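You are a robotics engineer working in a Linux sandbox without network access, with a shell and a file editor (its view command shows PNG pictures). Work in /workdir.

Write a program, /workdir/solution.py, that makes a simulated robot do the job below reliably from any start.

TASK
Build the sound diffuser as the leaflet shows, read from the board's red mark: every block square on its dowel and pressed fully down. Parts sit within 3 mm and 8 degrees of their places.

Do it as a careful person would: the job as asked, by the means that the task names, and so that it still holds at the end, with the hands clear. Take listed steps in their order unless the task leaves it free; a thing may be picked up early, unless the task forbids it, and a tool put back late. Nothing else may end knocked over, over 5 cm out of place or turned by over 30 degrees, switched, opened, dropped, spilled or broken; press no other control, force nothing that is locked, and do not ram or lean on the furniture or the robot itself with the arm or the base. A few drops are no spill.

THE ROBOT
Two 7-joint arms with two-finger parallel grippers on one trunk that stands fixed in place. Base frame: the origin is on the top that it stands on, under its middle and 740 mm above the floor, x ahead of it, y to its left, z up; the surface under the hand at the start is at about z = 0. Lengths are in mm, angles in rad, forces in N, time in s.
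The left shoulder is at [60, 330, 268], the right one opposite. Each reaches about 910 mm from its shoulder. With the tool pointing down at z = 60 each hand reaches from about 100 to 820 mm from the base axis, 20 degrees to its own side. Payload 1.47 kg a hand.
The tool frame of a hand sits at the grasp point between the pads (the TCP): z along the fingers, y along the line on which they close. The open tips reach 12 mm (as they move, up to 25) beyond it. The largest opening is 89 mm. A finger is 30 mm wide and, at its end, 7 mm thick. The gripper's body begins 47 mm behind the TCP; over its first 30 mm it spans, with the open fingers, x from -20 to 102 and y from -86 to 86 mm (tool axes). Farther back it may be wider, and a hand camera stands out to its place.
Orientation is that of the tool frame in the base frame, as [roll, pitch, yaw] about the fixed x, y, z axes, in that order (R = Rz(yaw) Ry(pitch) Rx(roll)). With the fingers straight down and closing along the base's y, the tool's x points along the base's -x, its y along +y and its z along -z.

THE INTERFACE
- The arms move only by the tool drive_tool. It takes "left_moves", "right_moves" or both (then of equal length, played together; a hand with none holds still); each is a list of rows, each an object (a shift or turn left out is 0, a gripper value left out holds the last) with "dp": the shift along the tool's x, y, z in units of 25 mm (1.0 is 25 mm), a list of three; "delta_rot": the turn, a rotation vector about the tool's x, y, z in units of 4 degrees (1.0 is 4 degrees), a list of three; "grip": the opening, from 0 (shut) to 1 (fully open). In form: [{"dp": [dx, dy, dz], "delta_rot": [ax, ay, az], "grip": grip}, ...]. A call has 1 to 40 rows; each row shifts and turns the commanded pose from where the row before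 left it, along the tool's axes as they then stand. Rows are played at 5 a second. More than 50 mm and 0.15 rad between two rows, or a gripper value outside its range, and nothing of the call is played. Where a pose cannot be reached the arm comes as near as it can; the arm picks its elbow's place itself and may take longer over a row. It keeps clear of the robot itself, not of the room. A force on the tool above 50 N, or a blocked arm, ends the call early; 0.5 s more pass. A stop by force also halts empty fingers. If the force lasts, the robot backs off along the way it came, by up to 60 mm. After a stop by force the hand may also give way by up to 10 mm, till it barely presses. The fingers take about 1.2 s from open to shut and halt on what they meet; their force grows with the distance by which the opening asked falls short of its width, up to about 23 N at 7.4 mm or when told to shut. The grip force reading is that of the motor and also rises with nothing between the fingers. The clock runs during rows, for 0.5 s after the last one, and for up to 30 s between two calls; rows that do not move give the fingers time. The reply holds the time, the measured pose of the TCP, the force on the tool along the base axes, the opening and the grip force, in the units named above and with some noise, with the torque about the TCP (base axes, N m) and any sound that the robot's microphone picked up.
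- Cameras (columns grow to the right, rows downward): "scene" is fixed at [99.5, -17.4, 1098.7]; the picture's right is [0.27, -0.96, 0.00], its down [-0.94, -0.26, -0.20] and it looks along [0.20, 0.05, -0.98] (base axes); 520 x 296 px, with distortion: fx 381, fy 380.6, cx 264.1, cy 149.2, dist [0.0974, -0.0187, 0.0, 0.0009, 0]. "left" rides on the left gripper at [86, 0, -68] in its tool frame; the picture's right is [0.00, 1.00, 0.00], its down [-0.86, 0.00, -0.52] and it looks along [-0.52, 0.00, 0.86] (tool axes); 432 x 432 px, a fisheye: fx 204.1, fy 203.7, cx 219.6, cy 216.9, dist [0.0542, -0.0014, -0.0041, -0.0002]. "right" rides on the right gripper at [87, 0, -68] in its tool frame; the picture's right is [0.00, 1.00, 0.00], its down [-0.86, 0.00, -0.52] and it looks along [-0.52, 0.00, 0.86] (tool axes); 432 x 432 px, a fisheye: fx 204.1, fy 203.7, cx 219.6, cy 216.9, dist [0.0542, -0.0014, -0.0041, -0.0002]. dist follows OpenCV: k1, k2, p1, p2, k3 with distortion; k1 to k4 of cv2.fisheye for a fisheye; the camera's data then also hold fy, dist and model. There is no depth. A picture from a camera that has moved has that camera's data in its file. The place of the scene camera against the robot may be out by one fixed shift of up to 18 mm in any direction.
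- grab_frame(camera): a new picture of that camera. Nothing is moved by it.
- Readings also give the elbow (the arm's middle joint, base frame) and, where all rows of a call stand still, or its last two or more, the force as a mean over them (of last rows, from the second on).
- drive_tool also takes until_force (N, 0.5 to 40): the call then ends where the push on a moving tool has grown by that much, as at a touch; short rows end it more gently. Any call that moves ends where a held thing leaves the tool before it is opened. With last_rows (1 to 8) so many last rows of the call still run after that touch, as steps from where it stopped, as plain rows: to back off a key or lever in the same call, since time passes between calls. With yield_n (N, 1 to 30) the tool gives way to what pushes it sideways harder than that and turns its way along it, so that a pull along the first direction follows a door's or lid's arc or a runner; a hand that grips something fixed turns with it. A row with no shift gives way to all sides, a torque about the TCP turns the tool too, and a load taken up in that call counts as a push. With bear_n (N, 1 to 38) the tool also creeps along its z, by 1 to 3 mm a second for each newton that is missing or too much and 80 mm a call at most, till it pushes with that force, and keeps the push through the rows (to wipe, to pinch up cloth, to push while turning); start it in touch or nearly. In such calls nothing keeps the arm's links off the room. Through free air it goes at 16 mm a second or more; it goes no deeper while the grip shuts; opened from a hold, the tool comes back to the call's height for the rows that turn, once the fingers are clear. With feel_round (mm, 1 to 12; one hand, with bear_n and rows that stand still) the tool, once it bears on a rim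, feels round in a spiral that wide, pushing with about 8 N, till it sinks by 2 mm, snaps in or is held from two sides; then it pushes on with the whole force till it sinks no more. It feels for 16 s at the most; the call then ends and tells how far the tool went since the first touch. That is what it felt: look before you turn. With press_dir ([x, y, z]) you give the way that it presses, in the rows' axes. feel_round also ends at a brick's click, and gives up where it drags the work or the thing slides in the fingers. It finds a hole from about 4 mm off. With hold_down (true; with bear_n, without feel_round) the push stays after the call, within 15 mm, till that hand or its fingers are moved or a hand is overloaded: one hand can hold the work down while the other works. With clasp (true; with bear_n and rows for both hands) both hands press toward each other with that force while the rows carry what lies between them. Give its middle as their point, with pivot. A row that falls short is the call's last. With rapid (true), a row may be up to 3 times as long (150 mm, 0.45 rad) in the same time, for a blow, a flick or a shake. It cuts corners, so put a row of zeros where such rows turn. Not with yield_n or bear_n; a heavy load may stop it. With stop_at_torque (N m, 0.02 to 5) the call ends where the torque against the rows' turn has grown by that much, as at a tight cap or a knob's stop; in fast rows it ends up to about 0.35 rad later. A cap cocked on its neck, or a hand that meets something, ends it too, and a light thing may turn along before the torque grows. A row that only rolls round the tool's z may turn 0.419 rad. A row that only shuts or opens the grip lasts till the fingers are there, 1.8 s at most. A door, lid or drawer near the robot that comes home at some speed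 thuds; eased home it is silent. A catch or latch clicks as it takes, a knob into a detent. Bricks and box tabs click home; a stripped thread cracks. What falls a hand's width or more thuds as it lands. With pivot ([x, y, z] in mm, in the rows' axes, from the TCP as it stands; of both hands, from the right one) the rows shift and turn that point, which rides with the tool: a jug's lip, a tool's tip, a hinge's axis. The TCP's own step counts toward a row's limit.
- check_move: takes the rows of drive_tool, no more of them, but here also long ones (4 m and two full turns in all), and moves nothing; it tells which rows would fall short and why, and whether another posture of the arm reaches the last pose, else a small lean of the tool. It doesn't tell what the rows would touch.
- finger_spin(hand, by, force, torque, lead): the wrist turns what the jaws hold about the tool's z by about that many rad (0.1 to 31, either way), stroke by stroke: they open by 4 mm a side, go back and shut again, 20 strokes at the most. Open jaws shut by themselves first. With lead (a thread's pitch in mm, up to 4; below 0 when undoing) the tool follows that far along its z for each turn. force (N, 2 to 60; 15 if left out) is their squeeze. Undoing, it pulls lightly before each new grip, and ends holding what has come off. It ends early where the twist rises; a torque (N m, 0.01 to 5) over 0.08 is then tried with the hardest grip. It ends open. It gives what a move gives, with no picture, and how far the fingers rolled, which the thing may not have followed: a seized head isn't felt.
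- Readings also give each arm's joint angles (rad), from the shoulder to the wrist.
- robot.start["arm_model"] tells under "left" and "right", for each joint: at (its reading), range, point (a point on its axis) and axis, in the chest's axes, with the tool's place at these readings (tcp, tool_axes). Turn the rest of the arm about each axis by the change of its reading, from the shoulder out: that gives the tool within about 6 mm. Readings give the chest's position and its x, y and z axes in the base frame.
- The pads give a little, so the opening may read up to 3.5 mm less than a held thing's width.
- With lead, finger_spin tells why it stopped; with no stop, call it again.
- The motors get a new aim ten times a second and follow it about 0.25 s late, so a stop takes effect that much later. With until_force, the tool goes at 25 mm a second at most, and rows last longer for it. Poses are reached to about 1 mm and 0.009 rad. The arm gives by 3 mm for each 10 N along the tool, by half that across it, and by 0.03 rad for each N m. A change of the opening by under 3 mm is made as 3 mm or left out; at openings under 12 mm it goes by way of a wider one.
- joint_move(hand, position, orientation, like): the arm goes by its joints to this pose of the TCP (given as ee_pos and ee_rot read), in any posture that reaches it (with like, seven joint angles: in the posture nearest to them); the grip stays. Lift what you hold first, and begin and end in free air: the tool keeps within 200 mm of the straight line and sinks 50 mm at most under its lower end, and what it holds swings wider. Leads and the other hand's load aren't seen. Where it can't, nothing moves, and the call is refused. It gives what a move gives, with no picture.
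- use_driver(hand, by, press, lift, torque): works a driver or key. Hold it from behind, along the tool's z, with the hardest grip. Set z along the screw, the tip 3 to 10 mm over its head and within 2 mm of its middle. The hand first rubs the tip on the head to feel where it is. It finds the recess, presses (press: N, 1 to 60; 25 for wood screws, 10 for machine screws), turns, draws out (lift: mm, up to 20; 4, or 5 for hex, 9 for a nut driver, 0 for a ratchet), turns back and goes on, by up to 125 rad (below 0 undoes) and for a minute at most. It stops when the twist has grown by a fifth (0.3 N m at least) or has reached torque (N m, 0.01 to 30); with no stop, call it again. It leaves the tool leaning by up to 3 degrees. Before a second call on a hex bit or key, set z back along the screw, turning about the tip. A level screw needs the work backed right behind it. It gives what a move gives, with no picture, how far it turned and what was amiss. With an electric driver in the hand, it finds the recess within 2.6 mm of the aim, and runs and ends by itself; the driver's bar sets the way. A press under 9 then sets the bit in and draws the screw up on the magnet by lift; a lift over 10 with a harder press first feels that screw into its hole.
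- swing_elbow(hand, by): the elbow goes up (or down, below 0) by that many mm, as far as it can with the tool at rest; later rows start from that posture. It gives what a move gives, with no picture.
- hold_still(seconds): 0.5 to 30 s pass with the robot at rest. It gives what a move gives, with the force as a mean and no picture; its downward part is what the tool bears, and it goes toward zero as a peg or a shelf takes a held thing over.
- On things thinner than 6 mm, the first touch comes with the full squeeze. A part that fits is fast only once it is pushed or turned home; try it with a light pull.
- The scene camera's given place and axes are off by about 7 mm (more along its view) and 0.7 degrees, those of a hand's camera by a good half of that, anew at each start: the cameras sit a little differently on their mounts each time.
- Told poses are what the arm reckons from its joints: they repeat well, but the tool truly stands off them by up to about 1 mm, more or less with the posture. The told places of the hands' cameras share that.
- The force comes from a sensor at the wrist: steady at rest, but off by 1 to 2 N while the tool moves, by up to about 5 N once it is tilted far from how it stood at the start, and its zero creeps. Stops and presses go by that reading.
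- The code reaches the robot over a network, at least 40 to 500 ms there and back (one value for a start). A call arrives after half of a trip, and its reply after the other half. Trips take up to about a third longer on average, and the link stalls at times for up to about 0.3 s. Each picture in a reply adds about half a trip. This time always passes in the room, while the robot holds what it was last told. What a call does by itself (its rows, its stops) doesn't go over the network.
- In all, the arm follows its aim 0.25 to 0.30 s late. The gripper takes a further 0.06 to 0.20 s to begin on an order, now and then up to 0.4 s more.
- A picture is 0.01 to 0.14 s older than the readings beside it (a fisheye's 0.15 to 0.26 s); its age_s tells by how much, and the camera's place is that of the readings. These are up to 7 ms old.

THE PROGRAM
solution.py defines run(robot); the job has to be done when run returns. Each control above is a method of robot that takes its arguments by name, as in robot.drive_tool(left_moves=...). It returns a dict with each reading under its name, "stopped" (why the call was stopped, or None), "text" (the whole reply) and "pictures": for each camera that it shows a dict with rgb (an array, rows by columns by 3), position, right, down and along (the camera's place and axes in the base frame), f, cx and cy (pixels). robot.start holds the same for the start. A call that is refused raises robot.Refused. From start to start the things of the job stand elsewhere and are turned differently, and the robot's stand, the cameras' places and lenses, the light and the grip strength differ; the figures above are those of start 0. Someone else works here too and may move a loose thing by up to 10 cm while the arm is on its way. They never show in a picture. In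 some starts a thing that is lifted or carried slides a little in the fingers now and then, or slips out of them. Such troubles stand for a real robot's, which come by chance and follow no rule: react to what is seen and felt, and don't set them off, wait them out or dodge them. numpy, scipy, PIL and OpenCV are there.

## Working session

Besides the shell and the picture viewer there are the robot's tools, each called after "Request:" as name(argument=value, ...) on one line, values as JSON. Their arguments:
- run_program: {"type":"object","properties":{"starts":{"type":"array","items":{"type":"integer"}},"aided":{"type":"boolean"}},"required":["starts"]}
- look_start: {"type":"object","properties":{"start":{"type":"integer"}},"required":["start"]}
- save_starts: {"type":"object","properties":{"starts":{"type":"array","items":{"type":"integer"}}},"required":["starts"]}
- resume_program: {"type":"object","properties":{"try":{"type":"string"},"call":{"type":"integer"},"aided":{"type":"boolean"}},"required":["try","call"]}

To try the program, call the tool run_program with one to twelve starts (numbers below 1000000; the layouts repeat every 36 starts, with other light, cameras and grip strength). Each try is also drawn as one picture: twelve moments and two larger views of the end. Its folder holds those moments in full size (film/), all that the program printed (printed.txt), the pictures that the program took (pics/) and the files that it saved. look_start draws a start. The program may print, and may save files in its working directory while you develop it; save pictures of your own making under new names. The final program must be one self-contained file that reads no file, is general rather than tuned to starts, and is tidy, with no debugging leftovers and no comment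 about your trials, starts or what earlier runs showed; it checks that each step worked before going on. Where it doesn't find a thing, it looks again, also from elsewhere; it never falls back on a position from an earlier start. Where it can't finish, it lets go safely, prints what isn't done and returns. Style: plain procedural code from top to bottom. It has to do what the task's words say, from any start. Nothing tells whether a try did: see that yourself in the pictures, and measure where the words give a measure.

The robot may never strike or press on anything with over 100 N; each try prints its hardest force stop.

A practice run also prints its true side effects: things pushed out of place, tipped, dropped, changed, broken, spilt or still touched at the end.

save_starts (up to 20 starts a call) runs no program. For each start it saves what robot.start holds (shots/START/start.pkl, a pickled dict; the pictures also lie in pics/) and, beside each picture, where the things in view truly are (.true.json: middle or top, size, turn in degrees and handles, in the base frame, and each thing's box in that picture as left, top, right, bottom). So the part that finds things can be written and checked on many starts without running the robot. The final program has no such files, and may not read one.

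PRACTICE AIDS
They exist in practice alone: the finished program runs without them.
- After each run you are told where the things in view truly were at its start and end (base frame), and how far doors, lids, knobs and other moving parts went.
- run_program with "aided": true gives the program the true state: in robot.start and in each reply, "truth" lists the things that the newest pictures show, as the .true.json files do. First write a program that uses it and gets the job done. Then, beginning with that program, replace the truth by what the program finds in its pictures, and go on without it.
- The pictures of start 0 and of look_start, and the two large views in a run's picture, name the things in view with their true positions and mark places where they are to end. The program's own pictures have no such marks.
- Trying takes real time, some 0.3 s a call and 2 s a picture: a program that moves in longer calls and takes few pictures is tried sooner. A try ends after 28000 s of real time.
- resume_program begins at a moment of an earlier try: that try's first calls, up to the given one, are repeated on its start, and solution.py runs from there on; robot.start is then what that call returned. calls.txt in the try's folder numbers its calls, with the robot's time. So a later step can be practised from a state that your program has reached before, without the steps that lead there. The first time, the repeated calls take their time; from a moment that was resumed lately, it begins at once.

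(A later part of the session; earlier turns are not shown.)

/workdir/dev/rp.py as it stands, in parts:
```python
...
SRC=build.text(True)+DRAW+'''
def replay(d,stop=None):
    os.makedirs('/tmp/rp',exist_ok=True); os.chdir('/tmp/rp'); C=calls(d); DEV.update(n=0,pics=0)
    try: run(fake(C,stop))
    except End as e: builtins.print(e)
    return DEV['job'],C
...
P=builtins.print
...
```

```bash
cd /workdir; cat src/p6*.py src/p7*.py
```

```text
# ---------------------------------------------------------------- planning

OPENING = 49  # of the fingers, on the way to a block and from it
GRIP_DEPTH = 20  # less than the step between two heights, so the fingers stay over the neighbours
CARRY_HEIGHT = 148  # of the lowest point of the hand or its load
TILTS = np.radians([0, 12, -12, 25, -25, 35, -35, 45, -45, 58, -58, 70, -70, 90, -90])
BASES = np.array([[60, 330], [60, -330]])  # of the arms, which keep their fingers 101 mm from there
TRUNK = [box(shift(0, 0, 42), 50, 50, 42), box(shift(-22, 0, 100), 95, 32, 17),
         box(shift(-10, 0, 110) @ turn("y", -0.265) @ shift(z=320), 26, 26, 320),
         box(shift(-140, 0, 900), 110, 130, 180)]
TRUNK += [box(shift(*base, 6) @ turn("z", k * np.pi / 4), 62, 26, 6) for base in BASES for k in range(4)]
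QUARTER_TURNS = turn("z", np.arange(4) * np.pi / 2)


def room_boxes(back, right):
    """The table and the walls at x = back and y = right."""
    return [box(shift(*middle), 2000, 2000, 2000)
            for middle in ((0, 0, -2000), (back + 2000, 0, 0), (0, right - 2000, 0))]


def things(job):
    """All that is known to stand on the table."""
    return job["fixtures"] + ([job["board"]] if job["board"] else []) + job["blocks"]


def robot_shape(hand, q, opening):
    return np.vstack(arm_shapes(hand, q) + [moved(tool_pose(hand, q), gripper_shape(opening))])


def load_shape(block, grip):
    """A held block as balls in the tool frame; `grip` is the tool's pose in the block's frame."""
    points = lattice((-1, 1), (-1, 1), np.linspace(-1, 1, 5)) * (block["half"] - 7)
    return moved(inv(grip), balls(points, 9))


def surroundings(job, hand, other_q, without=None):
    """What this hand has to keep clear of while the other arm has the joint angles other_q."""
    boxes = [thing for thing in things(job) if thing is not without]
    if job["board"]:
        boxes += [box(job["board"]["pose"] @ shift(*d), DOWEL_RADIUS, DOWEL_RADIUS, DOWEL_LENGTH - 2) for d in DOWELS]
    other = robot_shape(OTHER[hand], other_q, OPENING)
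    other = other[(other[:, 3] > 25) | (np.arange(len(other)) % 5 == 0)] + [0, 0, 0, 12]
    return {"boxes": job["room"] + boxes, "clutter": job["clutter"], "other arm": other}


def ball_gap(a, b):
    return (cdist(a[:, :3], b[:, :3]) - a[:, 3:] - b[:, 3]).min()


def gap(world, shape):
    """The least distance of a shape from its surroundings, up to 30 mm. Thick parts get a wider berth."""
    points, radii = shape[:, :3], 1.2 * shape[:, 3]
    middle = points.mean(0)
    rough = box_distances(world["boxes"], middle[None])[:, 0] - (norm(points - middle, axis=1) + radii).max()
    near = [b for b, distance in zip(world["boxes"], rough) if distance < 30]
    gaps = [30, ball_gap(shape, world["other arm"]),
            (world["clutter"].query(points, distance_upper_bound=90)[0] - radii).min()]
    return min(gaps + ([(box_distances(near, points) - radii).min()] if near else []))


def arm_gap(world, hand, q, shape):
    """The least distance of the arm's links from their surroundings, and of the hand from its own arm."""
    links = arm_shapes(hand, q)
    far_end = np.vstack(links[5:] + [moved(tool_pose(hand, q), shape)])
    return min(gap(world, np.vstack(links[1:])), ball_gap(far_end, np.vstack(links[:2])) - 24,
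               ball_gap(far_end, links[2]) - 12, ball_gap(far_end[-len(shape):], np.vstack(links[3:5])) - 8)


def awkwardness(q):
    """Zero for an arm with its elbow and wrist in one upright plane and its joints well within their ranges."""
    near_limits = np.maximum(np.abs(q[..., [0, 6]]) - [1.5, 2.1], 0).sum(-1)
    return np.abs(q[..., 2]) + np.abs(q[..., 4]) + near_limits


def unlike_postures(hand, pose, count):
    """A few clearly different postures for this pose, the least awkward first."""
    choice = postures(hand, pose)
    for _ in range(count):
        if len(choice):
            q = choice[awkwardness(choice).argmin()]
            choice = choice[np.abs(choice - q).max(1) > 0.35]
            yield q


def clear_posture(world, hand, pose, shape):
    if gap(world, moved(pose, shape)) > 10:
        return next((q for q in unlike_postures(hand, pose, 10) if arm_gap(world, hand, q, shape) > 8), None)


def lean(pose):
    """The angle of the fingers from straight down."""
    return np.arccos(np.clip(-pose[2, 2], -1, 1))


def raised(pose, height):
    """The tool's pose this much higher, in the plane of its finger pads."""
    up = [0, 0, 1] - pose[2, 1] * pose[:3, 1]
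    return shift(*up * height / up[2]) @ pose


def plan_descent(world, hand, pose, load):
    """How the open hand can come straight down to this pose: the cost and the postures above it, or None."""
    fingers = put(pose, lattice([0], (-OPENING / 2 - 4, -WIDTH / 2, WIDTH / 2, OPENING / 2 + 4), [0]))
    from_bases = cdist(BASES, fingers[:, :2])
    if lean(pose) > 1.3 or abs(pose[2, 1]) > 0.75 or from_bases.min() < 102 or from_bases[HANDS.index(hand), 0] > 860:
        return None
    shape = gripper_shape(OPENING)
    rises = [max(40, CARRY_HEIGHT - (put(pose, s[:, :3])[:, 2] - s[:, 3]).min()) for s in (shape, np.vstack([shape, load]))]
    room = 30
    for rise in (0, 20, 45, 80, *rises):
        room = min(room, gap(world, moved(raised(pose, rise), shape)))
        if room < 2:
            return None
    levels = [postures(hand, raised(pose, rise)) for rise in (rises[0] / 2, *rises)]
    if not all(len(level) for level in levels):
        return None
    for q in unlike_postures(hand, pose, 14):
        path = [q]
        for level in levels:
            path.append(level[(norm(level - path[-1], axis=1) + 0.4 * awkwardness(level)).argmin()])
        if np.abs(np.diff(path, axis=0)).max() < 0.7 and all(arm_gap(world, hand, p, shape) > 3 for p in path):
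            cost = awkwardness(np.array(path)).max() + max(0, 12 - room) ** 2 / 25
            return {"cost": cost + max(0, 112 - from_bases.min()) / 4, "empty": path[2], "loaded": path[3]}


def grips(block, goals):
    """The tool's poses in the block's frame for taking it by one end, each with its cost, the cheapest first."""
    found = []
    for end, slide, tilt, quarter in itertools.product((0, np.pi), (0, 6, -6, 12, -12), TILTS, QUARTER_TURNS):
        depth = GRIP_DEPTH - 10 * np.cos(tilt) - 15 * abs(np.sin(tilt))
        grip = turn("x", end) @ quarter @ pointing_down(slide, 0, block["half"][2] - depth, 0) @ turn("y", tilt)
        leans = lean(block["pose"] @ grip) + min(lean(pose @ grip) for _, pose in goals[:4])
        found.append((3.5 * leans + abs(slide) / 3, grip @ shift(z=10 - tip_reach(WIDTH))))
    return sorted(found, key=lambda entry: entry[0])


def plan_setting_down(world, hand, block, grip, goals):
    """The first few ways to bring a gripped block to one of the goals, which are pairs of a dowel and a pose."""
    options = []
    for dowel, pose in goals:
        if len(options) < 4 and abs((pose @ grip)[2, 1]) < 0.1:
            descent = plan_descent(world, hand, pose @ grip, load_shape(block, grip))
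            options += [dict(descent, dowel=dowel, goal=pose)] if descent else []
    return options


def plan_move(job, block, goals, limit=np.inf):
    """The cheapest way, under the limit, to take the block and bring it to one of the goals, or None."""
    best = None
    worlds = {hand: surroundings(job, hand, job["rest"][OTHER[hand]], block) for hand in HANDS}
    for (cost, grip), hand in itertools.product(grips(block, goals) if goals else [], HANDS):
        pose = block["pose"] @ grip
        cost += 0.3 * (hand != job["busy"])
        cost += sum(8 / (1 + norm((inv(p) @ pose)[:3, 3] / 5) ** 2 + norm(rotvec(inv(p) @ pose) / 0.2) ** 2)
                    for p in job["failed"][hand] if cost < limit)
        pick = cost < limit and plan_descent(worlds[hand], hand, pose, load_shape(block, grip))
        if not pick or cost + pick["cost"] >= limit:
            continue
        for place in plan_setting_down(worlds[hand], hand, block, grip, goals):
            total = cost + pick["cost"] + awkwardness(place["loaded"])
            total += 0.15 * np.abs(place["loaded"] - pick["loaded"]).max()
            if total < limit:
                limit, best = total, {"cost": total, "hand": hand, "block": block, "grip": grip, "pick": pick, "place": place}
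    return best


def seat(job, block, dowel):
    return job["board"]["pose"] @ shift(*DOWELS[dowel]) @ shift(z=block["half"][2])


def free_dowels(job, colour):
    taken = [block["dowel"] for block in job["blocks"]]
    return [k for k, wanted in enumerate(job["pattern"]) if wanted == colour and k not in taken]


def dowel_goals(job, block):
    return [(dowel, seat(job, block, dowel) @ quarter)
            for dowel in free_dowels(job, block["colour"]) for quarter in QUARTER_TURNS]


def table_goals(job, block, lying=False):
    """Poses for the block on free parts of the table, those with much room and near to the board first."""
    points = lattice(np.arange(140, 600, 15), np.arange(-800, 600, 15), [15])
    boxes = job["room"][1:] + [thing for thing in things(job) if thing is not block]
    room = np.minimum(box_distances(boxes, points).min(0), job["clutter"].query(points)[0] - 20)
    away, from_bases = norm(points - job["board"]["pose"][:3, 3], axis=1), cdist(BASES, points[:, :2]).min(0)
    order = np.argsort(0.15 * away + 0.1 * np.abs(from_bases - 380) - np.minimum(room, 100))
    points = points[order][((room > 45 + lying * block["half"][2] / 2) & (away < 600) & (from_bases > 200))[order]]
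    attitudes = shift(z=WIDTH / 2) @ turn("y", np.pi / 2) @ QUARTER_TURNS if lying else [shift(z=block["half"][2])]
    headings = turn("z", yaw_of(job["board"]["pose"]) + 0.6 * block["moves"]) @ QUARTER_TURNS
    places = []
    while len(points) and len(places) < 10:
        places.append(shift(*points[0, :2]))
        points = points[norm(points - points[0], axis=1) > 70]
    return [(None, place @ heading @ attitude) for place in places for heading in headings for attitude in attitudes]


def rest_posture(job, hand):
    """A posture that is out of the other arm's way."""
    world = surroundings(job, hand, joints(job, OTHER[hand]))
    for angle in (-0.8, -0.4, 0):
        pose = shift(60, -330) @ turn("z", angle) @ pointing_down(300, 0, 380, 0)
        q = clear_posture(world, hand, MIRROR[hand] @ pose @ MIRROR[hand], gripper_shape(OPENING))
        if q is not None:
            return q
    return joints(job, hand)


def joints(job, hand):
    return np.array(job["reading"][hand + "_joint angles"])


def clearance(world, hand, q, shape):
    return min(gap(world, moved(tool_pose(hand, q), shape)) - 5, arm_gap(world, hand, q, shape))


def sweep_is_clear(world, hand, start, end, shape):
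    """Whether the joint move is free; one that begins within the margins may come no closer."""
    least = np.clip(clearance(world, hand, start, shape) - 1, -15, 0)
    count = int(np.abs((end - start) * [3, 3, 2, 2, 1, 1, 0.7]).max() / 0.15) + 3
    return all(clearance(world, hand, q, shape) > least for q in np.linspace(start, end, count)[1:-1])


def legs(hand, start, end):
    """Splits a joint move till the tool keeps near to the straight line in each part."""
    way = np.array([tool_pose(hand, q)[:3, 3] for q in np.linspace(start, end, 9)])
    strays = norm(way - np.linspace(way[0], way[-1], 9), axis=1).max()
    if strays < 140 and way[:, 2].min() > way[[0, -1], 2].min() - 30:
        return [end]
    return legs(hand, start, (start + end) / 2) + legs(hand, (start + end) / 2, end)


def plan_route(world, hand, start, end, shape):
    """Postures that lead from start to end through free air, or None."""
    if sweep_is_clear(world, hand, start, end, shape):
        return legs(hand, start, end)
    chance = np.random.default_rng(0)
    from_start, to_end = [], []
    for k in range(150):
        via = start + chance.uniform(0, 1, 7) * (end - start) + chance.normal(0, 0.1 + k / 300, 7)
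        via = np.clip(via - [0, 0.25, 0, 0.1, 0, 0, 0], JOINT_LOW, JOINT_HIGH)
        if tool_pose(hand, via)[0, 3] < 0 or clearance(world, hand, via, shape) < 10:
            continue
        if sweep_is_clear(world, hand, start, via, shape):
            from_start.append(via)
        if sweep_is_clear(world, hand, end, via, shape):
            to_end.append(via)
        for a, b in itertools.product(from_start[::-1], to_end[::-1]):
            if (a is via or b is via) and sweep_is_clear(world, hand, a, b, shape):
                return legs(hand, start, a) + ([] if a is b else legs(hand, a, b)) + legs(hand, b, end)


# ---------------------------------------------------------------- moving and looking
# A step that doesn't work raises a RuntimeError; the main loop then frees the hand and looks afresh.

def require(condition, trouble):
    if not condition:
        raise RuntimeError(trouble)


def hand_pose(job, hand):
    return told_pose(job["reading"], hand)


def drive(job, hand, rows, **options):
    job["reading"] = job["robot"].drive_tool(**{hand + "_moves": rows}, **options)
    job["snaps"] += "snap" in (job["reading"].get("heard") or "")


def set_opening(job, hand, opening):
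    if abs(job["reading"][hand + "_opening"] - opening) > 2:
        drive(job, hand, [{"grip": opening / 88.7}])


def rows_between(start, end, step):
    way, spin = end[:3, 3] - start[:3, 3], rotvec(inv(start) @ end)
    count = int(max(norm(way) / step, norm(spin) / 0.05)) + 3
    axes = [(start @ twist([0, 0, 0, *spin * k / count]))[:3, :3] for k in range(count)]
    return [{"dp": (way @ a / count / 25).tolist(), "delta_rot": (spin / count / np.radians(4)).tolist()}
            for a in axes]


def move(job, hand, goals, step=20, **options):
    """Moves the tool in straight lines through the goal poses. Tells whether nothing stopped it."""
    lag = inv(hand_pose(job, hand)) @ job["aim"][hand]
    aims = [job["aim"][hand]] + [goal @ lag for goal in goals]
    rows = [row for a, b in zip(aims, aims[1:]) for row in rows_between(a, b, step)]
    drive(job, hand, rows, **options)
    job["aim"][hand] = hand_pose(job, hand) if job["reading"]["stopped"] else aims[-1]
    #: dbg("move", hand, goals[-1][:3, 3], "err", hand_pose(job, hand)[:3, 3] - goals[-1][:3, 3], np.degrees(rotvec(hand_pose(job, hand) @ inv(goals[-1]))), "F", job["reading"][hand + "_contact_force"], bool(job["reading"]["stopped"]))
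    return not job["reading"]["stopped"]


def bear_down(job, hand, force, **options):
    """Pushes straight down with this force."""
    down = -hand_pose(job, hand)[2, :3]
    #: before = hand_pose(job, hand)
    drive(job, hand, [{"dp": [0, 0, 0]}] * 8, bear_n=force, press_dir=down.tolist(), **options)
    job["aim"][hand] = hand_pose(job, hand)
    #: dbg("bear", force, (inv(before) @ hand_pose(job, hand))[:3, 3], "F", job["reading"][hand + "_contact_force"], job["reading"][hand + "_wrist_torque"])


def hand_shape(job, hand):
    """The gripper and its load as balls in the tool frame."""
    shape = gripper_shape(job["reading"][hand + "_opening"])
    if job["held"] and hand == job["busy"]:
        return np.vstack([shape, load_shape(job["held"], job["grip"])])
    return shape


def rise(job, hand):
    """Lifts the hand straight up till it and its load are over everything on the table."""
    shape = moved(hand_pose(job, hand), hand_shape(job, hand))
    way = CARRY_HEIGHT - (shape[:, 2] - shape[:, 3]).min()
    return way < 3 or move(job, hand, [shift(z=way) @ hand_pose(job, hand)])


def travel(job, hand, q):
    """Brings the arm to these joint angles through free air. Tells whether there was a way."""
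    if np.abs(q - joints(job, hand)).max() < 0.05:
        return True
    world = surroundings(job, hand, joints(job, OTHER[hand]))
    route = plan_route(world, hand, joints(job, hand), q, hand_shape(job, hand))
    for via in route or []:
        pose = tool_pose(hand, via)
        angles = Rotation.from_matrix(pose[:3, :3]).as_euler("xyz")
        try:
            job["reading"] = job["robot"].joint_move(hand=hand, position=pose[:3, 3].tolist(),
                                                     orientation=angles.tolist(), like=via.tolist())
        except job["robot"].Refused:
            return False
        job["aim"][hand] = hand_pose(job, hand) if job["reading"]["stopped"] else pose
        #: dbg("travel", hand, pose[:3, 3], via, "dq", np.abs(joints(job, hand) - via).max(), job["reading"]["stopped"])
        require(not job["reading"]["stopped"], f"the {hand} arm stopped on its way: {job['reading']['stopped']}")
    #: if not route: dbg("NO ROUTE", hand, joints(job, hand), q)
    return bool(route)


def take_turn(job, hand):
    """Moves the other arm out of this hand's way."""
    require(travel(job, OTHER[hand], job["rest"][OTHER[hand]]), f"the {OTHER[hand]} arm can't make way")
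    job["busy"] = hand


def look(job, hand):
    """A new picture from this hand's camera, taken once the arm has settled."""
    job["reading"] = job["robot"].hold_still(seconds=0.5)
    picture = job["robot"].grab_frame(camera=hand)["pictures"][hand]
    body = [link for h in HANDS for link in arm_shapes(h, joints(job, h))]
    body += [moved(hand_pose(job, h), hand_shape(job, h)) for h in HANDS]
    return make_view(job["cameras"][hand], picture, hand_pose(job, hand), np.vstack(body))


def look_from(job, hand, pose):
    """A list with the picture from this pose of the tool; it is empty if the arm has no room there."""
    world = surroundings(job, hand, job["rest"][OTHER[hand]])
    q = clear_posture(world, hand, pose, hand_shape(job, hand))
    if q is None:
        return []
    take_turn(job, hand)
    return [look(job, hand)] if travel(job, hand, q) else []
```

```bash
cd /workdir; cat src/p8*.py src/p9*.py
```

```text
# ---------------------------------------------------------------- taking stock

STATIONS = [(320, -340, -135), (440, -330, -60), (440, -170, 60), (260, -110, 150), (380, -280, 150)]
SURE = 0.25  # the certainty from which a block needs no closer look


def placed(job):
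    return [block for block in job["blocks"] if block["dowel"] is not None]


def loose(job):
    return [block for block in job["blocks"] if block["dowel"] is None]


def missing(job, colour):
    return 5 - sum(block["colour"] == colour for block in job["blocks"] + [job["held"]] if block)


def assembly(job):
    """The board and the blocks on it as one thing."""
    board, edges = job["board"], [job["board"]["edges"]]
    for block in placed(job):
        edges.append(block["edges"].copy())
        edges[-1][:, 0] += DOWELS[block["dowel"]] + [0, 0, block["half"][2]]
    return dict(board, edges=np.vstack(edges))


def put_board(job, pose):
    """Notes a new pose of the board, which takes its blocks along."""
    change = pose @ inv(job["board"]["pose"])
    for thing in [job["board"]] + placed(job):
        thing["pose"] = change @ thing["pose"]


def fit_board(job, views, reaches):
    for reach in reaches:
        whole = assembly(job)
        fit([whole], views, job["blocks"], LEVEL, [reach])
        put_board(job, whole["pose"])
    return support(assembly(job), views, job["blocks"])[0]


def note_walls(job, views):
    """Puts the walls where the table is seen to end. Returns the y of the right one."""
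    back, right = table_ends(views)
    arm = robot_shape("right", joints(job, "right"), OPENING)
    back, right = max(back - 5, (arm[:, 0] + arm[:, 3]).max()), min(right + 5, (arm[:, 1] - arm[:, 3]).min())
    job["room"] = room_boxes(back, right)
    job["rest"] = {hand: rest_posture(job, hand) for hand in HANDS}
    #: dbg("WALLS", back, right)
    return right


def look_round(job):
    """Pictures of the whole table from both hands, each time from other places."""
    aside = shift(*35 * np.sin(job["surveys"] * np.array([2.0, 4.5])))
    job["surveys"] += 1
    views = []
    for hand in (job["busy"], OTHER[job["busy"]]):
        for x, y, yaw in STATIONS[::1 if joints(job, hand)[6] > 0 else -1]:
            pose = aside @ pointing_down(x, y, 320, np.radians(yaw))
            views += look_from(job, hand, MIRROR[hand] @ pose @ MIRROR[hand])
    right = note_walls(job, views)
    if right < -700:
        for x, y, yaw in ((420, right + 340, -80), (250, right + 300, -150)):
            views += look_from(job, "right", aside @ pointing_down(x, y, 320, np.radians(yaw)))
        note_walls(job, views)
    return views


def look_closely(job, block):
    """Pictures of a block from all round, first towards one of its ends."""
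    (x, y, z), axis = block["pose"][:3, 3], block["pose"][:3, 2]
    views = []
    for hand in sorted(HANDS, key=lambda h: abs(norm(BASES[HANDS.index(h)] - [x, y]) - 430)):
        for quarter in QUARTER_TURNS if len(views) < 3 else []:
            pose = pointing_down(x, y, 200 + z / 2, np.arctan2(axis[1], axis[0]))
            views += look_from(job, hand, pose @ quarter @ shift(50 + block["half"][2]))
    return views


def note_blocks(job, views, found, least):
    for block in found:
        if block["certainty"] > least and missing(job, block["colour"]):
            job["blocks"].append(with_hole_below(block, views, things(job)))


def note_fallen_blocks(job, views, colour):
    """Goes near to the likeliest places of the missing blocks of this colour."""
    for guess in find_fallen(views, colour, things(job), job["room"])[:missing(job, colour) + 2]:
        if missing(job, colour):
            close = look_closely(job, guess) + views
            found = [fit_fallen(close, colour, guess["pose"][:3, 3], things(job)), guess]
            near = nearest_views(close, guess["pose"][:3, 3], 4)
            #: dbg("GUESS", colour, guess["pose"][:3, 3], guess["pose"][:3, 2], guess["certainty"])
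            fit([guess], near, things(job), ANYHOW)
            guess["certainty"] = certainty(guess, near, things(job))
            #: for b in found: dbg("FALLEN", len(close) - len(views), b["pose"][:3, 3], b["pose"][:3, 2], b["certainty"], hole_darkness(b, close, things(job)), hole_darkness(dict(b, pose=b["pose"] @ turn("x", np.pi)), close, things(job)), dbg_true(b, np.eye(4)))
            note_blocks(job, close, surest(found, things(job)), SURE / 2)


def note_clutter(job, views):
    ground = TABLE.reshape(-1, 3)
    ground = ground[(ground[:, 0] > 0) & (norm(ground - job["board"]["pose"][:3, 3], axis=1) < 700)]
    ground = ground[box_distances(job["room"][1:], ground).min(0) > 15]
    job["clutter"] = KDTree(find_clutter(views, things(job), ground))


def take_stock(job):
    """Finds the board, the leaflet, the loose blocks and the clutter; the first time it also reads the leaflet."""
    views = look_round(job)
    cameras = list(job["cameras"].values())
    job["blocks"] = placed(job)
    if not job["board"] or fit_board(job, nearest_views(views, job["board"]["pose"][:3, 3], 4), (5, 3, 2)) < 0.6:
        board = find_by_mark(views, new_board(), [])
        require(board, "the board isn't to be seen")
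        job["board"] = job["board"] or board
        put_board(job, board["pose"])
    if not job["pattern"]:
        known = [job["board"]] + [b for b in find_standing(views, "teal", [job["board"]]) if b["certainty"] > 0.05]
        fit(known[:6], views, known, ON_TABLE, (8, 8, 5, 3, 2), cameras)
    leaflet = find_by_mark(views, new_leaflet(), placed(job))
    require(leaflet or job["pattern"], "the leaflet isn't to be seen")
    if leaflet:
        job["fixtures"] = TRUNK + [box(leaflet["pose"] @ shift(z=-90), 212, 152, 90)]
    for colour in HEIGHTS:
        note_blocks(job, views, find_standing(views, colour, things(job)), SURE)
    if not job["pattern"]:
        known = [job["board"]] + job["blocks"]
        fit(known, views, known, ON_TABLE, (3, 2, 1.5, 1.5), cameras)
        job["pattern"] = read_pattern(views, leaflet, known)
        require(job["pattern"], "the leaflet can't be read")
    note_clutter(job, views)
    #: dbg_stock(job, views)
    for colour in HEIGHTS:
        if missing(job, colour):
            note_fallen_blocks(job, views, colour)
            note_clutter(job, views)


# ---------------------------------------------------------------- handling a block

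TOUCH, FEEL, PRESSES = 4, 9, (26, 36)  # forces, in N
HANDY = 7  # the cost up to which a block goes to its dowel without being set down for a better grip


def holds_block(job, hand):
    return abs(job["reading"][hand + "_opening"] - WIDTH + 1) < 3


def let_go(job, hand):
    """Opens the fingers and notes where the block stands."""
    block, job["held"] = job["held"], None
    block["pose"] = hand_pose(job, hand) @ inv(job["grip"])
    job["blocks"].append(block)
    set_opening(job, hand, OPENING)


def reach_for(job, plan):
    """Brings the open fingers round the block. Tells whether the arm could get there."""
    hand, block, grip = plan["hand"], plan["block"], plan["grip"]
    take_turn(job, hand)
    set_opening(job, hand, OPENING)
    if not travel(job, hand, plan["pick"]["empty"]):
        return False
    rows = rows_between(hand_pose(job, hand), block["pose"] @ grip, 10)
    if "fall short" in job["robot"].check_move(**{hand + "_moves": rows})["text"]:
        return False
    for height in (GRIP_DEPTH + 15, 0):
        views = [look(job, hand)]
        #: before = block["pose"].copy()
        fit([block], views, things(job), ON_TABLE, (4, 3, 2, 1.5))
        #: dbg("refit", block["colour"], block["pose"][:2, 3], "d", block["pose"][:2, 3] - before[:2, 3], np.degrees(yaw_of(inv(before) @ block["pose"])), "cert", certainty(block, views, things(job)), support(block, views, things(job)), "true", dbg_true(block, hand_pose(job, hand)))
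        #: dbg_others(job, views[0])
        for other in loose(job):
            share, count = support(other, views, things(job))
            require(share > 0.45 or count < 8 if other is block else share > 0.15 or count < 50,
                    f"a {other['colour']} block isn't where it was")
        require(move(job, hand, [raised(block["pose"] @ grip, height)], until_force=TOUCH),
                "the hand met something on its way down")
    return norm((inv(block["pose"] @ grip) @ hand_pose(job, hand))[:3, 3]) < 3


def lift(job, plan):
    """Grips the block and tries it with a light pull. Tells whether it came up rather than being fast on a dowel."""
    hand, block = plan["hand"], plan["block"]
    set_opening(job, hand, 0)
    #: dbg("closed", job["reading"][hand + "_opening"], job["reading"][hand + "_contact_force"])
    require(holds_block(job, hand), f"the fingers missed the {block['colour']} block")
    x, _, z = (inv(block["pose"] @ plan["grip"]) @ hand_pose(job, hand))[:3, 3]
    job.update(held=block, grip=plan["grip"] @ shift(x, 0, z), blocks=[b for b in job["blocks"] if b is not block])
    block["moves"] += 1
    if not move(job, hand, [shift(z=6) @ hand_pose(job, hand)], 2, until_force=TOUCH):
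        seats = [k for k in free_dowels(job, block["colour"]) if norm((seat(job, block, k) - block["pose"])[:3, 3]) < 4]
        gripped = holds_block(job, hand)
        let_go(job, hand)
        require(gripped and seats, f"the {block['colour']} block didn't come up")
        block.update(dowel=seats[0], pose=seat(job, block, seats[0]), fast=True)
    require(rise(job, hand), f"the {hand} hand stopped on its way up")
    return not block["fast"]


def measure_grip(job, hand):
    """Takes a picture and finds in it how the held block sits in the fingers."""
    view = look(job, hand)
    require(holds_block(job, hand), f"the {job['held']['colour']} block slipped from the fingers")
    views = [dict(view, tool=np.eye(4), open=np.ones_like(view["open"]))]
    block, slid = (dict(job["held"], pose=inv(job["grip"])) for _ in range(2))
    fit([block], views, [], IN_FINGERS / 2)
    if support(block, views, [])[0] < 0.75:
        search(slid, views, [IN_FINGERS, IN_FINGERS / 4])
        fit([slid], views, [], IN_FINGERS / 2)
        block = max(block, slid, key=lambda b: support(b, views, [])[0])
    #: dbg("grip", "d", block["pose"][:3, 3] - inv(job["grip"])[:3, 3], np.degrees(rotvec(block["pose"] @ job["grip"])), "cert", certainty(block, views, []), support(block, views, []), block is slid)
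    job["grip"] = inv(block["pose"])
    #: job["held"]["pose"] = view["tool"] @ block["pose"]
    return view


def sight(job, view):
    """Measures the board anew in a picture from close above."""
    #: board = job["board"]; before = board["pose"].copy()
    share = fit_board(job, [view], (6, 4, 3, 2, 1.5))
    #: dbg("board d", board["pose"][:3, 3] - before[:3, 3], np.degrees(yaw_of(inv(before) @ board["pose"])), share, "true block", job["held"] and dbg_true(job["held"], view["tool"]), "board", dbg_true(board, view["tool"]))
    require(share > 0.4, "the board isn't where it was")


def way_in(job, dowel):
    """Shifts from a block's seat that lead down past its neighbours' upper edges with a little room."""
    away = {DOWEL_LENGTH: np.zeros(2)}
    for block in placed(job):
        step, height = (DOWELS[dowel] - DOWELS[block["dowel"]])[:2] / 38, HEIGHTS[block["colour"]]
        if norm(step) < 1.5:
            away[height] = away.get(height, 0) + step / norm(step) ** 2
    return [shift(*0.6 * np.clip(away[height], -1, 1), height + over)
            for height in sorted(away, reverse=True) for over in (4, -4)] + [shift(z=-4)]


def thread_on(job, hand, goal, way):
    """Lowers the held block along the way to its goal on the board. Tells whether it got down onto its dowel.

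    Where it comes to rest on a rim, the hand first gives way sideways, and then feels round.
    """
    board = job["board"]["pose"]
    move(job, hand, [board @ step @ goal @ job["grip"] for step in way], until_force=TOUCH)
    lowest, stalls = np.inf, 0
    while stalls < 2:
        require(holds_block(job, hand), f"the {job['held']['colour']} block slipped from the fingers")
        height = (inv(board @ goal) @ hand_pose(job, hand) @ inv(job["grip"]))[2, 3]
        #: dbg("INSERT", job["held"]["colour"], stalls, "off", (hand_pose(job, hand) - board @ goal @ job["grip"])[:3, 3] @ turn("z", yaw_of(hand_pose(job, hand)))[:3, :3], np.degrees(rotvec(hand_pose(job, hand) @ inv(board @ goal @ job["grip"]))), [s[2, 3] - 4 for s in way[:-1:2]])
        if height < 4:
            return True
        lowest, stalls = (height, 0) if height < lowest - 1.5 else (lowest, stalls + 1)
        if stalls < 2:
            bear_down(job, hand, FEEL, **({"feel_round": 3} if stalls else {"yield_n": 1}))
    return False


def press_home(job, hand, block):
    """Checks that the block is square on its dowel, and presses on its top with shut fingers till it snaps home.

    The arm gives way outward under a push, so the stroke slants towards its base.
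    """
    pose = hand_pose(job, hand)
    tips = put(pose, lattice((-14, 0, 14), [0], [tip_reach(0)]))
    to_top = shift(*[0, 0, block["half"][2]] - tips[tips[:, 2] < tips[:, 2].min() + 2].mean(0)) @ pose
    inward = BASES[HANDS.index(hand)] - pose[:2, 3]
    stroke = np.array([*0.45 * inward / norm(inward), -1])
    over = shift(*block["pose"][:3, 3] - 8 * stroke) @ to_top
    for _ in range(2):
        if hand_pose(job, hand)[2, 3] < over[2, 3] - 3:
            move(job, hand, [shift(z=(over - pose)[2, 3]) @ pose])
    views, seen = [look(job, hand)], dict(block)
    sight(job, views[0])
    fit([seen], views, [b for b in job["blocks"] if b is not block], LEVEL)
    off = inv(block["pose"]) @ seen["pose"]
    #: dbg("SEATED", block["colour"], "snaps", job["snaps"], off[:3, 3], np.degrees(yaw_of(off)), support(seen, views, [b for b in job["blocks"] if b is not block]), "true", dbg_true(block, np.eye(4)))
    if job["snaps"] or norm(off[:3, 3]) > 6 or abs(yaw_of(off)) > np.radians(min(1 + block["moves"], 6)):
        return
    set_opening(job, hand, 0)
    require(job["reading"][hand + "_opening"] < 5, "the fingers didn't shut over the block")
    for force in PRESSES:
        if not job["snaps"]:
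            goals = [shift(*block["pose"][:3, 3] + depth * stroke) @ to_top for depth in (-5, 24)]
            move(job, hand, goals, 2.5, until_force=force)
    #: dbg("PRESSED", force, job["snaps"], (hand_pose(job, hand) - shift(*block["pose"][:3, 3]) @ to_top)[:3, 3])


def set_on_dowel(job, hand, place):
    block, board = job["held"], job["board"]
    goal = inv(board["pose"]) @ place["goal"]
    way = way_in(job, place["dowel"])
    sight(job, measure_grip(job, hand))
    job["snaps"] = 0
    for _ in range(3):
        above = board["pose"] @ shift(z=5) @ way[0] @ goal @ job["grip"]
        require(move(job, hand, [above], until_force=2 * TOUCH), "the hand met something over the board")
        sight(job, measure_grip(job, hand))
        if thread_on(job, hand, goal, way):
            break
    else:
        raise RuntimeError(f"the {block['colour']} block doesn't go onto its dowel")
    let_go(job, hand)
    put_board(job, shift(*(block["pose"] - board["pose"] @ goal)[:2, 3]) @ board["pose"])
    block.update(dowel=place["dowel"], pose=board["pose"] @ goal)
    press_home(job, hand, block)
    block["fast"] = job["snaps"] > 0


def set_on_table(job, hand, place):
    measure_grip(job, hand)
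    goal = place["goal"] @ job["grip"]
    move(job, hand, [shift(z=height) @ goal for height in (5, -4)], until_force=TOUCH)
    require(hand_pose(job, hand)[2, 3] < goal[2, 3] + 5, f"the {job['held']['colour']} block didn't reach the table")
    let_go(job, hand)


def carry(job, hand, place):
    """Takes the held block to the place and leaves it there."""
    require(travel(job, hand, place["loaded"]), f"there is no free way for the {job['held']['colour']} block")
    #: dbg_drop(job, hand, place)
    if place["dowel"] is None:
        set_on_table(job, hand, place)
    else:
        set_on_dowel(job, hand, place)
    require(rise(job, hand), f"the {hand} hand stopped on its way up")


def free_hand(job):
    """Lifts the working hand clear, and sets what it holds on a free part of the table."""
    hand, block = job["busy"], job["held"]
    job["reading"] = job["robot"].hold_still(seconds=1)
    if not (block and holds_block(job, hand)):
        job["held"] = None
        set_opening(job, hand, max(OPENING, job["reading"][hand + "_opening"]))
    require(rise(job, hand), f"the {hand} hand stopped on its way up")
    if job["held"]:
        world = surroundings(job, hand, joints(job, OTHER[hand]))
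        goals = table_goals(job, block) + table_goals(job, block, lying=True)
        places = plan_setting_down(world, hand, block, job["grip"], goals)
        require(places, f"there is no room to set the {block['colour']} block down")
        block["moves"] += 1
        carry(job, hand, min(places, key=lambda place: place["cost"]))


# ---------------------------------------------------------------- the job

def cheapest_to_dowel(job, blocks, limit):
    best = None
    for block in blocks:
        if block["pose"][2, 2] > 0.9:
            best = plan_move(job, block, dowel_goals(job, block), best["cost"] if best else limit) or best
    return best


def possible_moves(job):
    """What may be done next, in the order of preference; None stands for a move that can't be made.

    Blocks that are loose on the board come first. One that is hard to take, or has fallen, is set upright
    on the table before it goes to its dowel, and one that is hemmed in has its neighbours moved away.
    """
    colour = next(colour for colour in HEIGHTS if free_dowels(job, colour))
    over_board = box(job["board"]["pose"], 105, 90, 300)
    blocks = [b for b in loose(job) if overlap(b, over_board) > 0] or [b for b in loose(job) if b["colour"] == colour]
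    due = [b for b in blocks if b["colour"] == colour]
    yield cheapest_to_dowel(job, due, HANDY)
    yield cheapest_to_dowel(job, [b for b in due if b["moves"]], np.inf)
    for block in blocks:
        yield plan_move(job, block, table_goals(job, block))
    yield cheapest_to_dowel(job, due, np.inf)
    for block in blocks:
        if block["pose"][2, 2] < 0.9:
            yield plan_move(job, block, table_goals(job, block, lying=True))
        for other in sorted(loose(job), key=lambda b: -overlap(block, b)):
            if other is not block and overlap(block, other) > -110:
                yield plan_move(job, other, table_goals(job, other))


def take_step(job):
    """Moves one block."""
    for block in placed(job):
        if not block["fast"]:
            block["dowel"] = None
    plan = next(filter(None, possible_moves(job)), None)
    require(plan, "no block that is due can be taken")
    hand = plan["hand"]
    #: dbg("PLAN", plan["block"]["colour"], plan["block"]["pose"][:3, 3], hand, np.degrees(lean(plan["block"]["pose"] @ plan["grip"])), plan["grip"][:3, 3], "cost", plan["cost"], "to", plan["place"]["dowel"], plan["place"]["goal"][:3, 3])
    job["failed"][hand].append(plan["block"]["pose"] @ plan["grip"])
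    if reach_for(job, plan) and lift(job, plan):
        job["failed"][hand].pop()
        carry(job, hand, plan["place"])
    else:
        #: print("note: not taken", plan["block"]["colour"], plan["block"]["fast"])
        rise(job, hand)


def done(job):
    return sum(block["fast"] for block in job["blocks"])


def run(robot):
    job = {"robot": robot, "reading": robot.start, "busy": "right", "held": None, "grip": None,
           "aim": {hand: told_pose(robot.start, hand) for hand in HANDS}, "failed": {hand: [] for hand in HANDS},
           "cameras": {hand: {"mount": MOUNT, "zoom": 1.0} for hand in HANDS},
           "snaps": 0, "surveys": 0, "fixtures": TRUNK, "clutter": KDTree(np.zeros((0, 3))),
           "board": None, "blocks": [], "pattern": None}
    note_walls(job, [look(job, hand) for hand in HANDS])
    #: DEV["job"] = job
    in_the_know, patience = False, 12
    while done(job) < len(DOWELS) and patience:
        before = done(job)
        try:
            if not in_the_know:
                free_hand(job)
                take_stock(job)
                in_the_know = True
            take_step(job)
        except (RuntimeError, robot.Refused) as trouble:
            print("Setback:", trouble)
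            in_the_know = False
            #: patience = max(1, patience - 2)
        patience = 12 if done(job) > before else patience - 1
    for _ in range(3):
        try:
            free_hand(job)
            take_turn(job, OTHER[job["busy"]])
            break
        except (RuntimeError, robot.Refused) as trouble:
            print("Setback:", trouble)
    print("placed", done(job))
```

```bash
cd /workdir/dev; cat ed.py build.py tail.py d.sh rp.py off.py q10.py; ls /workdir/runs | tail -30
```

```text
import glob
def path(n): return glob.glob(f'/workdir/src/p{n}_*.py')[0] if isinstance(n,int) else n
def sub(n,old,new):
    s=open(path(n)).read(); assert s.count(old)==1,(s.count(old),old); open(path(n),'w').write(s.replace(old,new))
def between(n,a,b,new):
    s=open(path(n)).read(); i=s.index(a); j=s.index(b,i+1) if b else len(s); open(path(n),'w').write(s[:i]+new+s[j:])
import glob,re,sys
def text(dev):
    s=''.join(open(f).read() for f in sorted(glob.glob('/workdir/src/p?_*.py')))
    if dev: return re.sub(r'(?m)^(\s*)#: ',r'\1',s)+open('/workdir/dev/tail.py').read()
    return re.sub(r'(?m)^ *#: .*\n','',s)
if __name__=='__main__':
    s=text(sys.argv[1]=='dev'); compile(s,'solution.py','exec'); open('/workdir/solution.py','w').write(s); print(len(s.split('\n')),'lines')


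# ======================= development only
import pickle, time, builtins, types, traceback
np.set_printoptions(precision=2, suppress=True, linewidth=250)
DEV = {"truth": [], "n": 0, "pics": 0, "out": None, "clock": 0}
def fmt(a):
    if isinstance(a, (float, np.floating)): return "%.2f" % a
    if isinstance(a, (tuple, list)): return "(" + " ".join(fmt(x) for x in a) + ")"
    if isinstance(a, np.ndarray) and a.ndim == 1: return "[" + " ".join("%.2f" % x for x in a) + "]"
    return str(a)
def dbg(*a):
    DEV["out"].write("%d p%d %.0fs " % (DEV["n"], DEV["pics"], DEV["clock"]) + " ".join(fmt(x) for x in a) + "\n"); DEV["out"].flush()
def print(*a):
    dbg("PRINT", *a); builtins.print(("[%d] " % DEV["n"] + " ".join(str(x) for x in a))[:130])
def dbg_true(thing, frame):
    name = "dowel board" if "mark" in thing else thing["colour"] + " block"
    T = [t for t in DEV["truth"] if t["name"] == name]
    if not T: return None
    t = min(T, key=lambda t: norm(t["centre"] - thing["pose"][:3, 3]))
    d = thing["pose"][:3, 3] - t["centre"]
    return d @ frame[:3, :3] if norm(d) < 25 else None
def dbg_stock(job, views):
    dbg("STOCK", len(views), "board", job["board"]["pose"][:2, 3], np.degrees(yaw_of(job["board"]["pose"])), "placed", len(placed(job)), "blocks", len(job["blocks"]), "clutter", job["clutter"].n)
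    dbg("   ", [(b["colour"], int(b["pose"][0, 3]), int(b["pose"][1, 3]), b.get("certainty")) for b in job["blocks"] if b["dowel"] is None])
    for h in HANDS:
        c = job["cameras"][h]; dbg("    cam", h, (inv(MOUNT) @ c["mount"])[:3, 3], np.degrees(rotvec(inv(MOUNT) @ c["mount"])), c["zoom"] * 100)
def dbg_others(job, view):
    out = []
    for b in job["blocks"]:
        if b["dowel"] is None:
            s, n = support(b, [view], things(job))
            if n > 20: out.append("%s%d:%d/%d" % (b["colour"][:2], norm(b["pose"][:3, 3] - camera_pose(view)[:3, 3]), 100 * s, n))
    dbg("others", *out)
def dbg_drop(job, hand, place):
    if done(job) in DEV.setdefault("drops", set(DROPS)):
        DEV["drops"].remove(done(job)); k = done(job)
        if k % 2: move(job, hand, [shift(-60, 150 if hand == "right" else -150, 0) @ hand_pose(job, hand) @ turn("y", 0.3)])
        set_opening(job, hand, OPENING); set_opening(job, hand, 0); print("note: dropped on purpose", k)
DROPS = ()
def recorder(robot):
    f = open("calls.pkl", "wb")
    def keep(name, kw, r):
        r2 = r
        if isinstance(r, dict):
            r2 = dict(r, pictures={c: dict(p, rgb=cv2.imencode(".png", p["rgb"])[1]) for c, p in (r.get("pictures") or {}).items()})
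        pickle.dump((name, kw, r2), f); f.flush()
    def wrap_call(name):
        def call(**kw):
            DEV["n"] += 1
            try: r = getattr(robot, name)(**kw)
            except robot.Refused as e:
                keep(name, kw, str(e)); dbg("REFUSED", name, e); raise
            keep(name, kw, r); DEV["clock"] = r.get("clock", DEV["clock"])
            if name == "grab_frame": DEV["truth"] = r.get("truth") or []; DEV["pics"] += 1
            extra = [l for l in r["text"].split("\n") if l and not l.startswith(("left", "right", "chest", "clock"))]
            if extra and name != "grab_frame" and name != "hold_still": dbg("  text:", " | ".join(extra)[:300])
            return r
        return call
    keep("start", {}, robot.start)
    return types.SimpleNamespace(start=robot.start, Refused=robot.Refused, **{n: wrap_call(n) for n in ("drive_tool", "joint_move", "grab_frame", "hold_still", "check_move", "swing_elbow")})
real_run = run
def run(robot):
    DEV["out"] = open("dbg.txt", "w"); t0 = time.time()
    try: real_run(recorder(robot))
    except Exception: dbg(traceback.format_exc()); raise
    builtins.print("clock %.0f real %.0f" % (DEV["clock"], time.time() - t0))
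#!/bin/bash
# d.sh run from to [width]
awk -v a=$2 -v b=$3 '$1>=a && $1<=b' /workdir/runs/$1*/dbg.txt | grep -v " others \|  cam \|WALLS" | sed 's/; the commanded pose.*//; s/the force on the tool changed by as much as was asked/touch/' | cut -c1-${4:-175}
"""replay helpers: exec(SRC) gives the dev build; replay(dir, stop) runs it against the log"""
from ld import *
import build, cv2, numpy as np, types
def calls(d):
    d=glob.glob('/workdir/runs/'+d+'*')[0] if not os.path.isdir(d) else d
    out=[]; f=open(d+'/calls.pkl','rb')
    while True:
        try: n,kw,r=pickle.load(f)
        except EOFError: return out
        if isinstance(r,dict):
            for p in r['pictures'].values(): p['rgb']=cv2.imdecode(p['rgb'],1)
        out.append((n,kw,r))
class Refused(Exception): pass
class End(BaseException): pass
def fake(C,stop=None):
    k=[0]
    def mk(name):
        def call(**kw):
            k[0]+=1
            if k[0]>=len(C) or (stop and k[0]>stop): raise End('end')
            n,kw0,r=C[k[0]]
            if n!=name: raise End('diverged at %d: %s vs logged %s'%(k[0],name,n))
            if isinstance(r,str): raise Refused(r)
            return r
        return call
    return types.SimpleNamespace(start=C[0][2],Refused=Refused,**{n:mk(n) for n in ("drive_tool","joint_move","grab_frame","hold_still","check_move","swing_elbow")})
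SRC=build.text(True)+DRAW+'''
def replay(d,stop=None):
    os.makedirs('/tmp/rp',exist_ok=True); os.chdir('/tmp/rp'); C=calls(d); DEV.update(n=0,pics=0)
    try: run(fake(C,stop))
    except End as e: builtins.print(e)
    return DEV['job'],C
def view_at(C,k,cams):
    r=[c[2] for c in C[:k] if isinstance(c[2],dict) and 'left_ee_pos' in c[2]][-1]; h=C[k][1]['camera']
    v=make_view(cams[h],C[k][2]['pictures'][h],told_pose(r,h),body_of(r)); v.update(hand=h,truth=C[k][2].get('truth'),reading=r,k=k); return v
P=builtins.print
'''
"""offline: survey from a log, then plan all moves"""
from rp import *
exec(SRC)
def offline(d):
    global look_round, look_closely
    C=calls(d); DEV['out']=open('/dev/null','w')
    job={"reading":C[0][2],"busy":"right","held":None,"failed":{h:[] for h in HANDS},"cameras":{h:{"mount":MOUNT,"zoom":1.} for h in HANDS},"surveys":0,"fixtures":TRUNK,"clutter":KDTree(np.zeros((0,3))),"board":None,"blocks":[],"pattern":None}
    ks=[i for i,c in enumerate(C) if c[0]=='grab_frame'][2:14]
    V=[v for v in (view_at(C,k,job['cameras']) for k in ks) if abs(v['tool'][2,3]-320)<3]
    job['reading']=V[-1]['reading']
    def look_round(job): note_walls(job,V); return V
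    def look_closely(job,b): P('  guess',b['colour'],b['pose'][:3,3],b['certainty']); return []
    take_stock(job); return job,V
if __name__=='__main__':
  for d in sys.argv[1:]:
    t=time.time(); job,V=offline(d); P(d,len(job['blocks']),np.sort([b['certainty'] for b in job['blocks']])[:4],'%.0fs'%(time.time()-t))
    for _ in range(30):
        if done(job)==20: break
        t=time.time(); plan=next(filter(None,possible_moves(job)),None)
        if not plan: P('STUCK',[(b['colour'],b['pose'][:2,3]) for b in loose(job)][:2],'%.0fs'%(time.time()-t)); break
        b=plan['block']; job['busy']=plan['hand']
        if plan['cost']>4 or plan['place']['dowel'] is None or time.time()-t>3: P('  ',b['colour'],b['pose'][:2,3].round(),plan['hand'],round(np.degrees(lean(b['pose']@plan['grip']))),plan['grip'][:2,3].round(),'%.1f'%plan['cost'],plan['place']['dowel'],plan['place']['goal'][:2,3].round(),'%.0fs'%(time.time()-t))
        b.update(dowel=plan['place']['dowel'],pose=plan['place']['goal'],fast=plan['place']['dowel'] is not None,moves=b['moves']+1)
from off import *
import off
job,V=offline('018_start55')
job['blocks']=[]; pickle.dump(job,open('/workdir/dev/job55.pkl','wb'))
b=new_block('grey'); b['pose']=shift(380,-43,18.7)@turn('z',np.arctan2(-.94,-.35))@turn('y',np.pi/2); job['blocks']=[b]
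G=table_goals(job,b); P(len(G),[g[1][:2,3] for g in G[::4]])
for h in HANDS:
  w=surroundings(job,h,job['rest'][OTHER[h]],b)
  for c,g in grips(b,G)[:44]:
    p=plan_descent(w,h,b['pose']@g,load_shape(b,g))
    if p: P(h,'%.1f'%c,g[:3,3],round(np.degrees(lean(b['pose']@g))),round(np.degrees(lean(G[0][1]@g))),p and round(p['cost'],1),len(plan_setting_down(w,h,b,g,G)))
010_start36
010_start37
010_start38
010_start39
011_start39
012_start39
013_start36
013_start37
013_start38
013_start39
013_start40
013_start41
014_start39
015_start36
016_start41
016_start42
017_start41
018_start36
018_start37
018_start38
018_start39
018_start40
018_start41
018_start47
018_start48
018_start55
018_start57
018_start59
018_start63
019_start38
```

```bash
cd /workdir/dev; cat > q11.py <<'E'
from rp import *
exec(SRC)
t=time.time()
job,C=replay('018_start55',821)
P(time.time()-t)
job.pop('robot')
pickle.dump(job,open('/workdir/dev/job55b.pkl','wb'))
E
timeout 570 python3 q11.py 2>&1 | tail -20; grep -n "PLAN\|PRINT" ../runs/018_start55/dbg.txt | tail -16 | cut -c1-200
```

```text
[62] Setback: a beige block isn't where it was
[139] Setback: the left hand stopped on its way up
[444] Setback: the left hand stopped on its way up
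[540] Setback: a grey block isn't where it was
[776] Setback: the left hand stopped on its way up
end
59.29064631462097
578:626 p137 1057s PLAN brown [214.86 -163.49 40.00] left 0.00 [0.00 0.00 44.27] cost 0.24 to 16 [211.47 182.49 62.33]
609:654 p142 1105s PLAN grey [454.96 180.52 52.50] left 0.00 [-0.00 -0.00 56.77] cost 0.05 to 0 [360.07 147.85 74.72]
640:682 p147 1154s PLAN grey [275.82 -65.14 52.50] left 0.00 [-0.00 -0.00 56.77] cost 0.09 to 6 [304.65 82.46 74.98]
671:710 p152 1201s PLAN grey [318.32 286.53 52.50] left 0.00 [0.00 0.00 56.77] cost 0.12 to 11 [258.80 54.42 74.61]
699:736 p157 1246s PLAN grey [443.24 299.03 52.50] left 0.00 [0.00 0.00 56.77] cost 0.11 to 13 [239.99 136.74 74.63]
730:764 p162 1294s PLAN grey [366.73 -112.79 52.50] left 0.00 [0.00 0.00 56.77] cost 0.15 to 19 [185.54 71.32 75.15]
743:776 p164 1311s PRINT Setback: the left hand stopped on its way up
767:821 p178 1384s PLAN grey [380.37 -43.59 18.77] left 0.88 [-0.00 14.27 -47.50] cost 0.76 to None [305.00 -95.00 18.50]
786:840 p181 1427s PLAN grey [304.61 -94.58 19.45] left 0.35 [-0.00 14.27 -47.50] cost 0.30 to None [305.00 -95.00 18.50]
799:851 p183 1444s PRINT Setback: the left hand stopped on its way up
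826:899 p197 1527s PLAN grey [301.18 -112.62 18.73] left 0.33 [14.27 0.00 47.50] cost 0.42 to None [305.00 -95.00 18.50]
843:916 p200 1562s PLAN grey [304.34 -95.07 20.06] left 0.22 [14.27 0.00 47.50] cost 0.51 to None [305.00 -95.00 18.50]
860:933 p203 1595s PLAN grey [305.55 -94.44 20.11] left 0.16 [14.27 0.00 47.50] cost 0.27 to None [305.00 -95.00 18.50]
876:949 p206 1627s PLAN grey [304.97 -94.54 20.00] right 20.35 [13.41 0.00 54.90] cost 8.92 to None [305.00 -95.00 52.50]
893:965 p208 1658s PRINT Setback: the right arm stopped on its way: stopped (right hand): the arm was blocked; the commanded pose is now the measured one
906:974 p209 1679s PRINT placed 19
```

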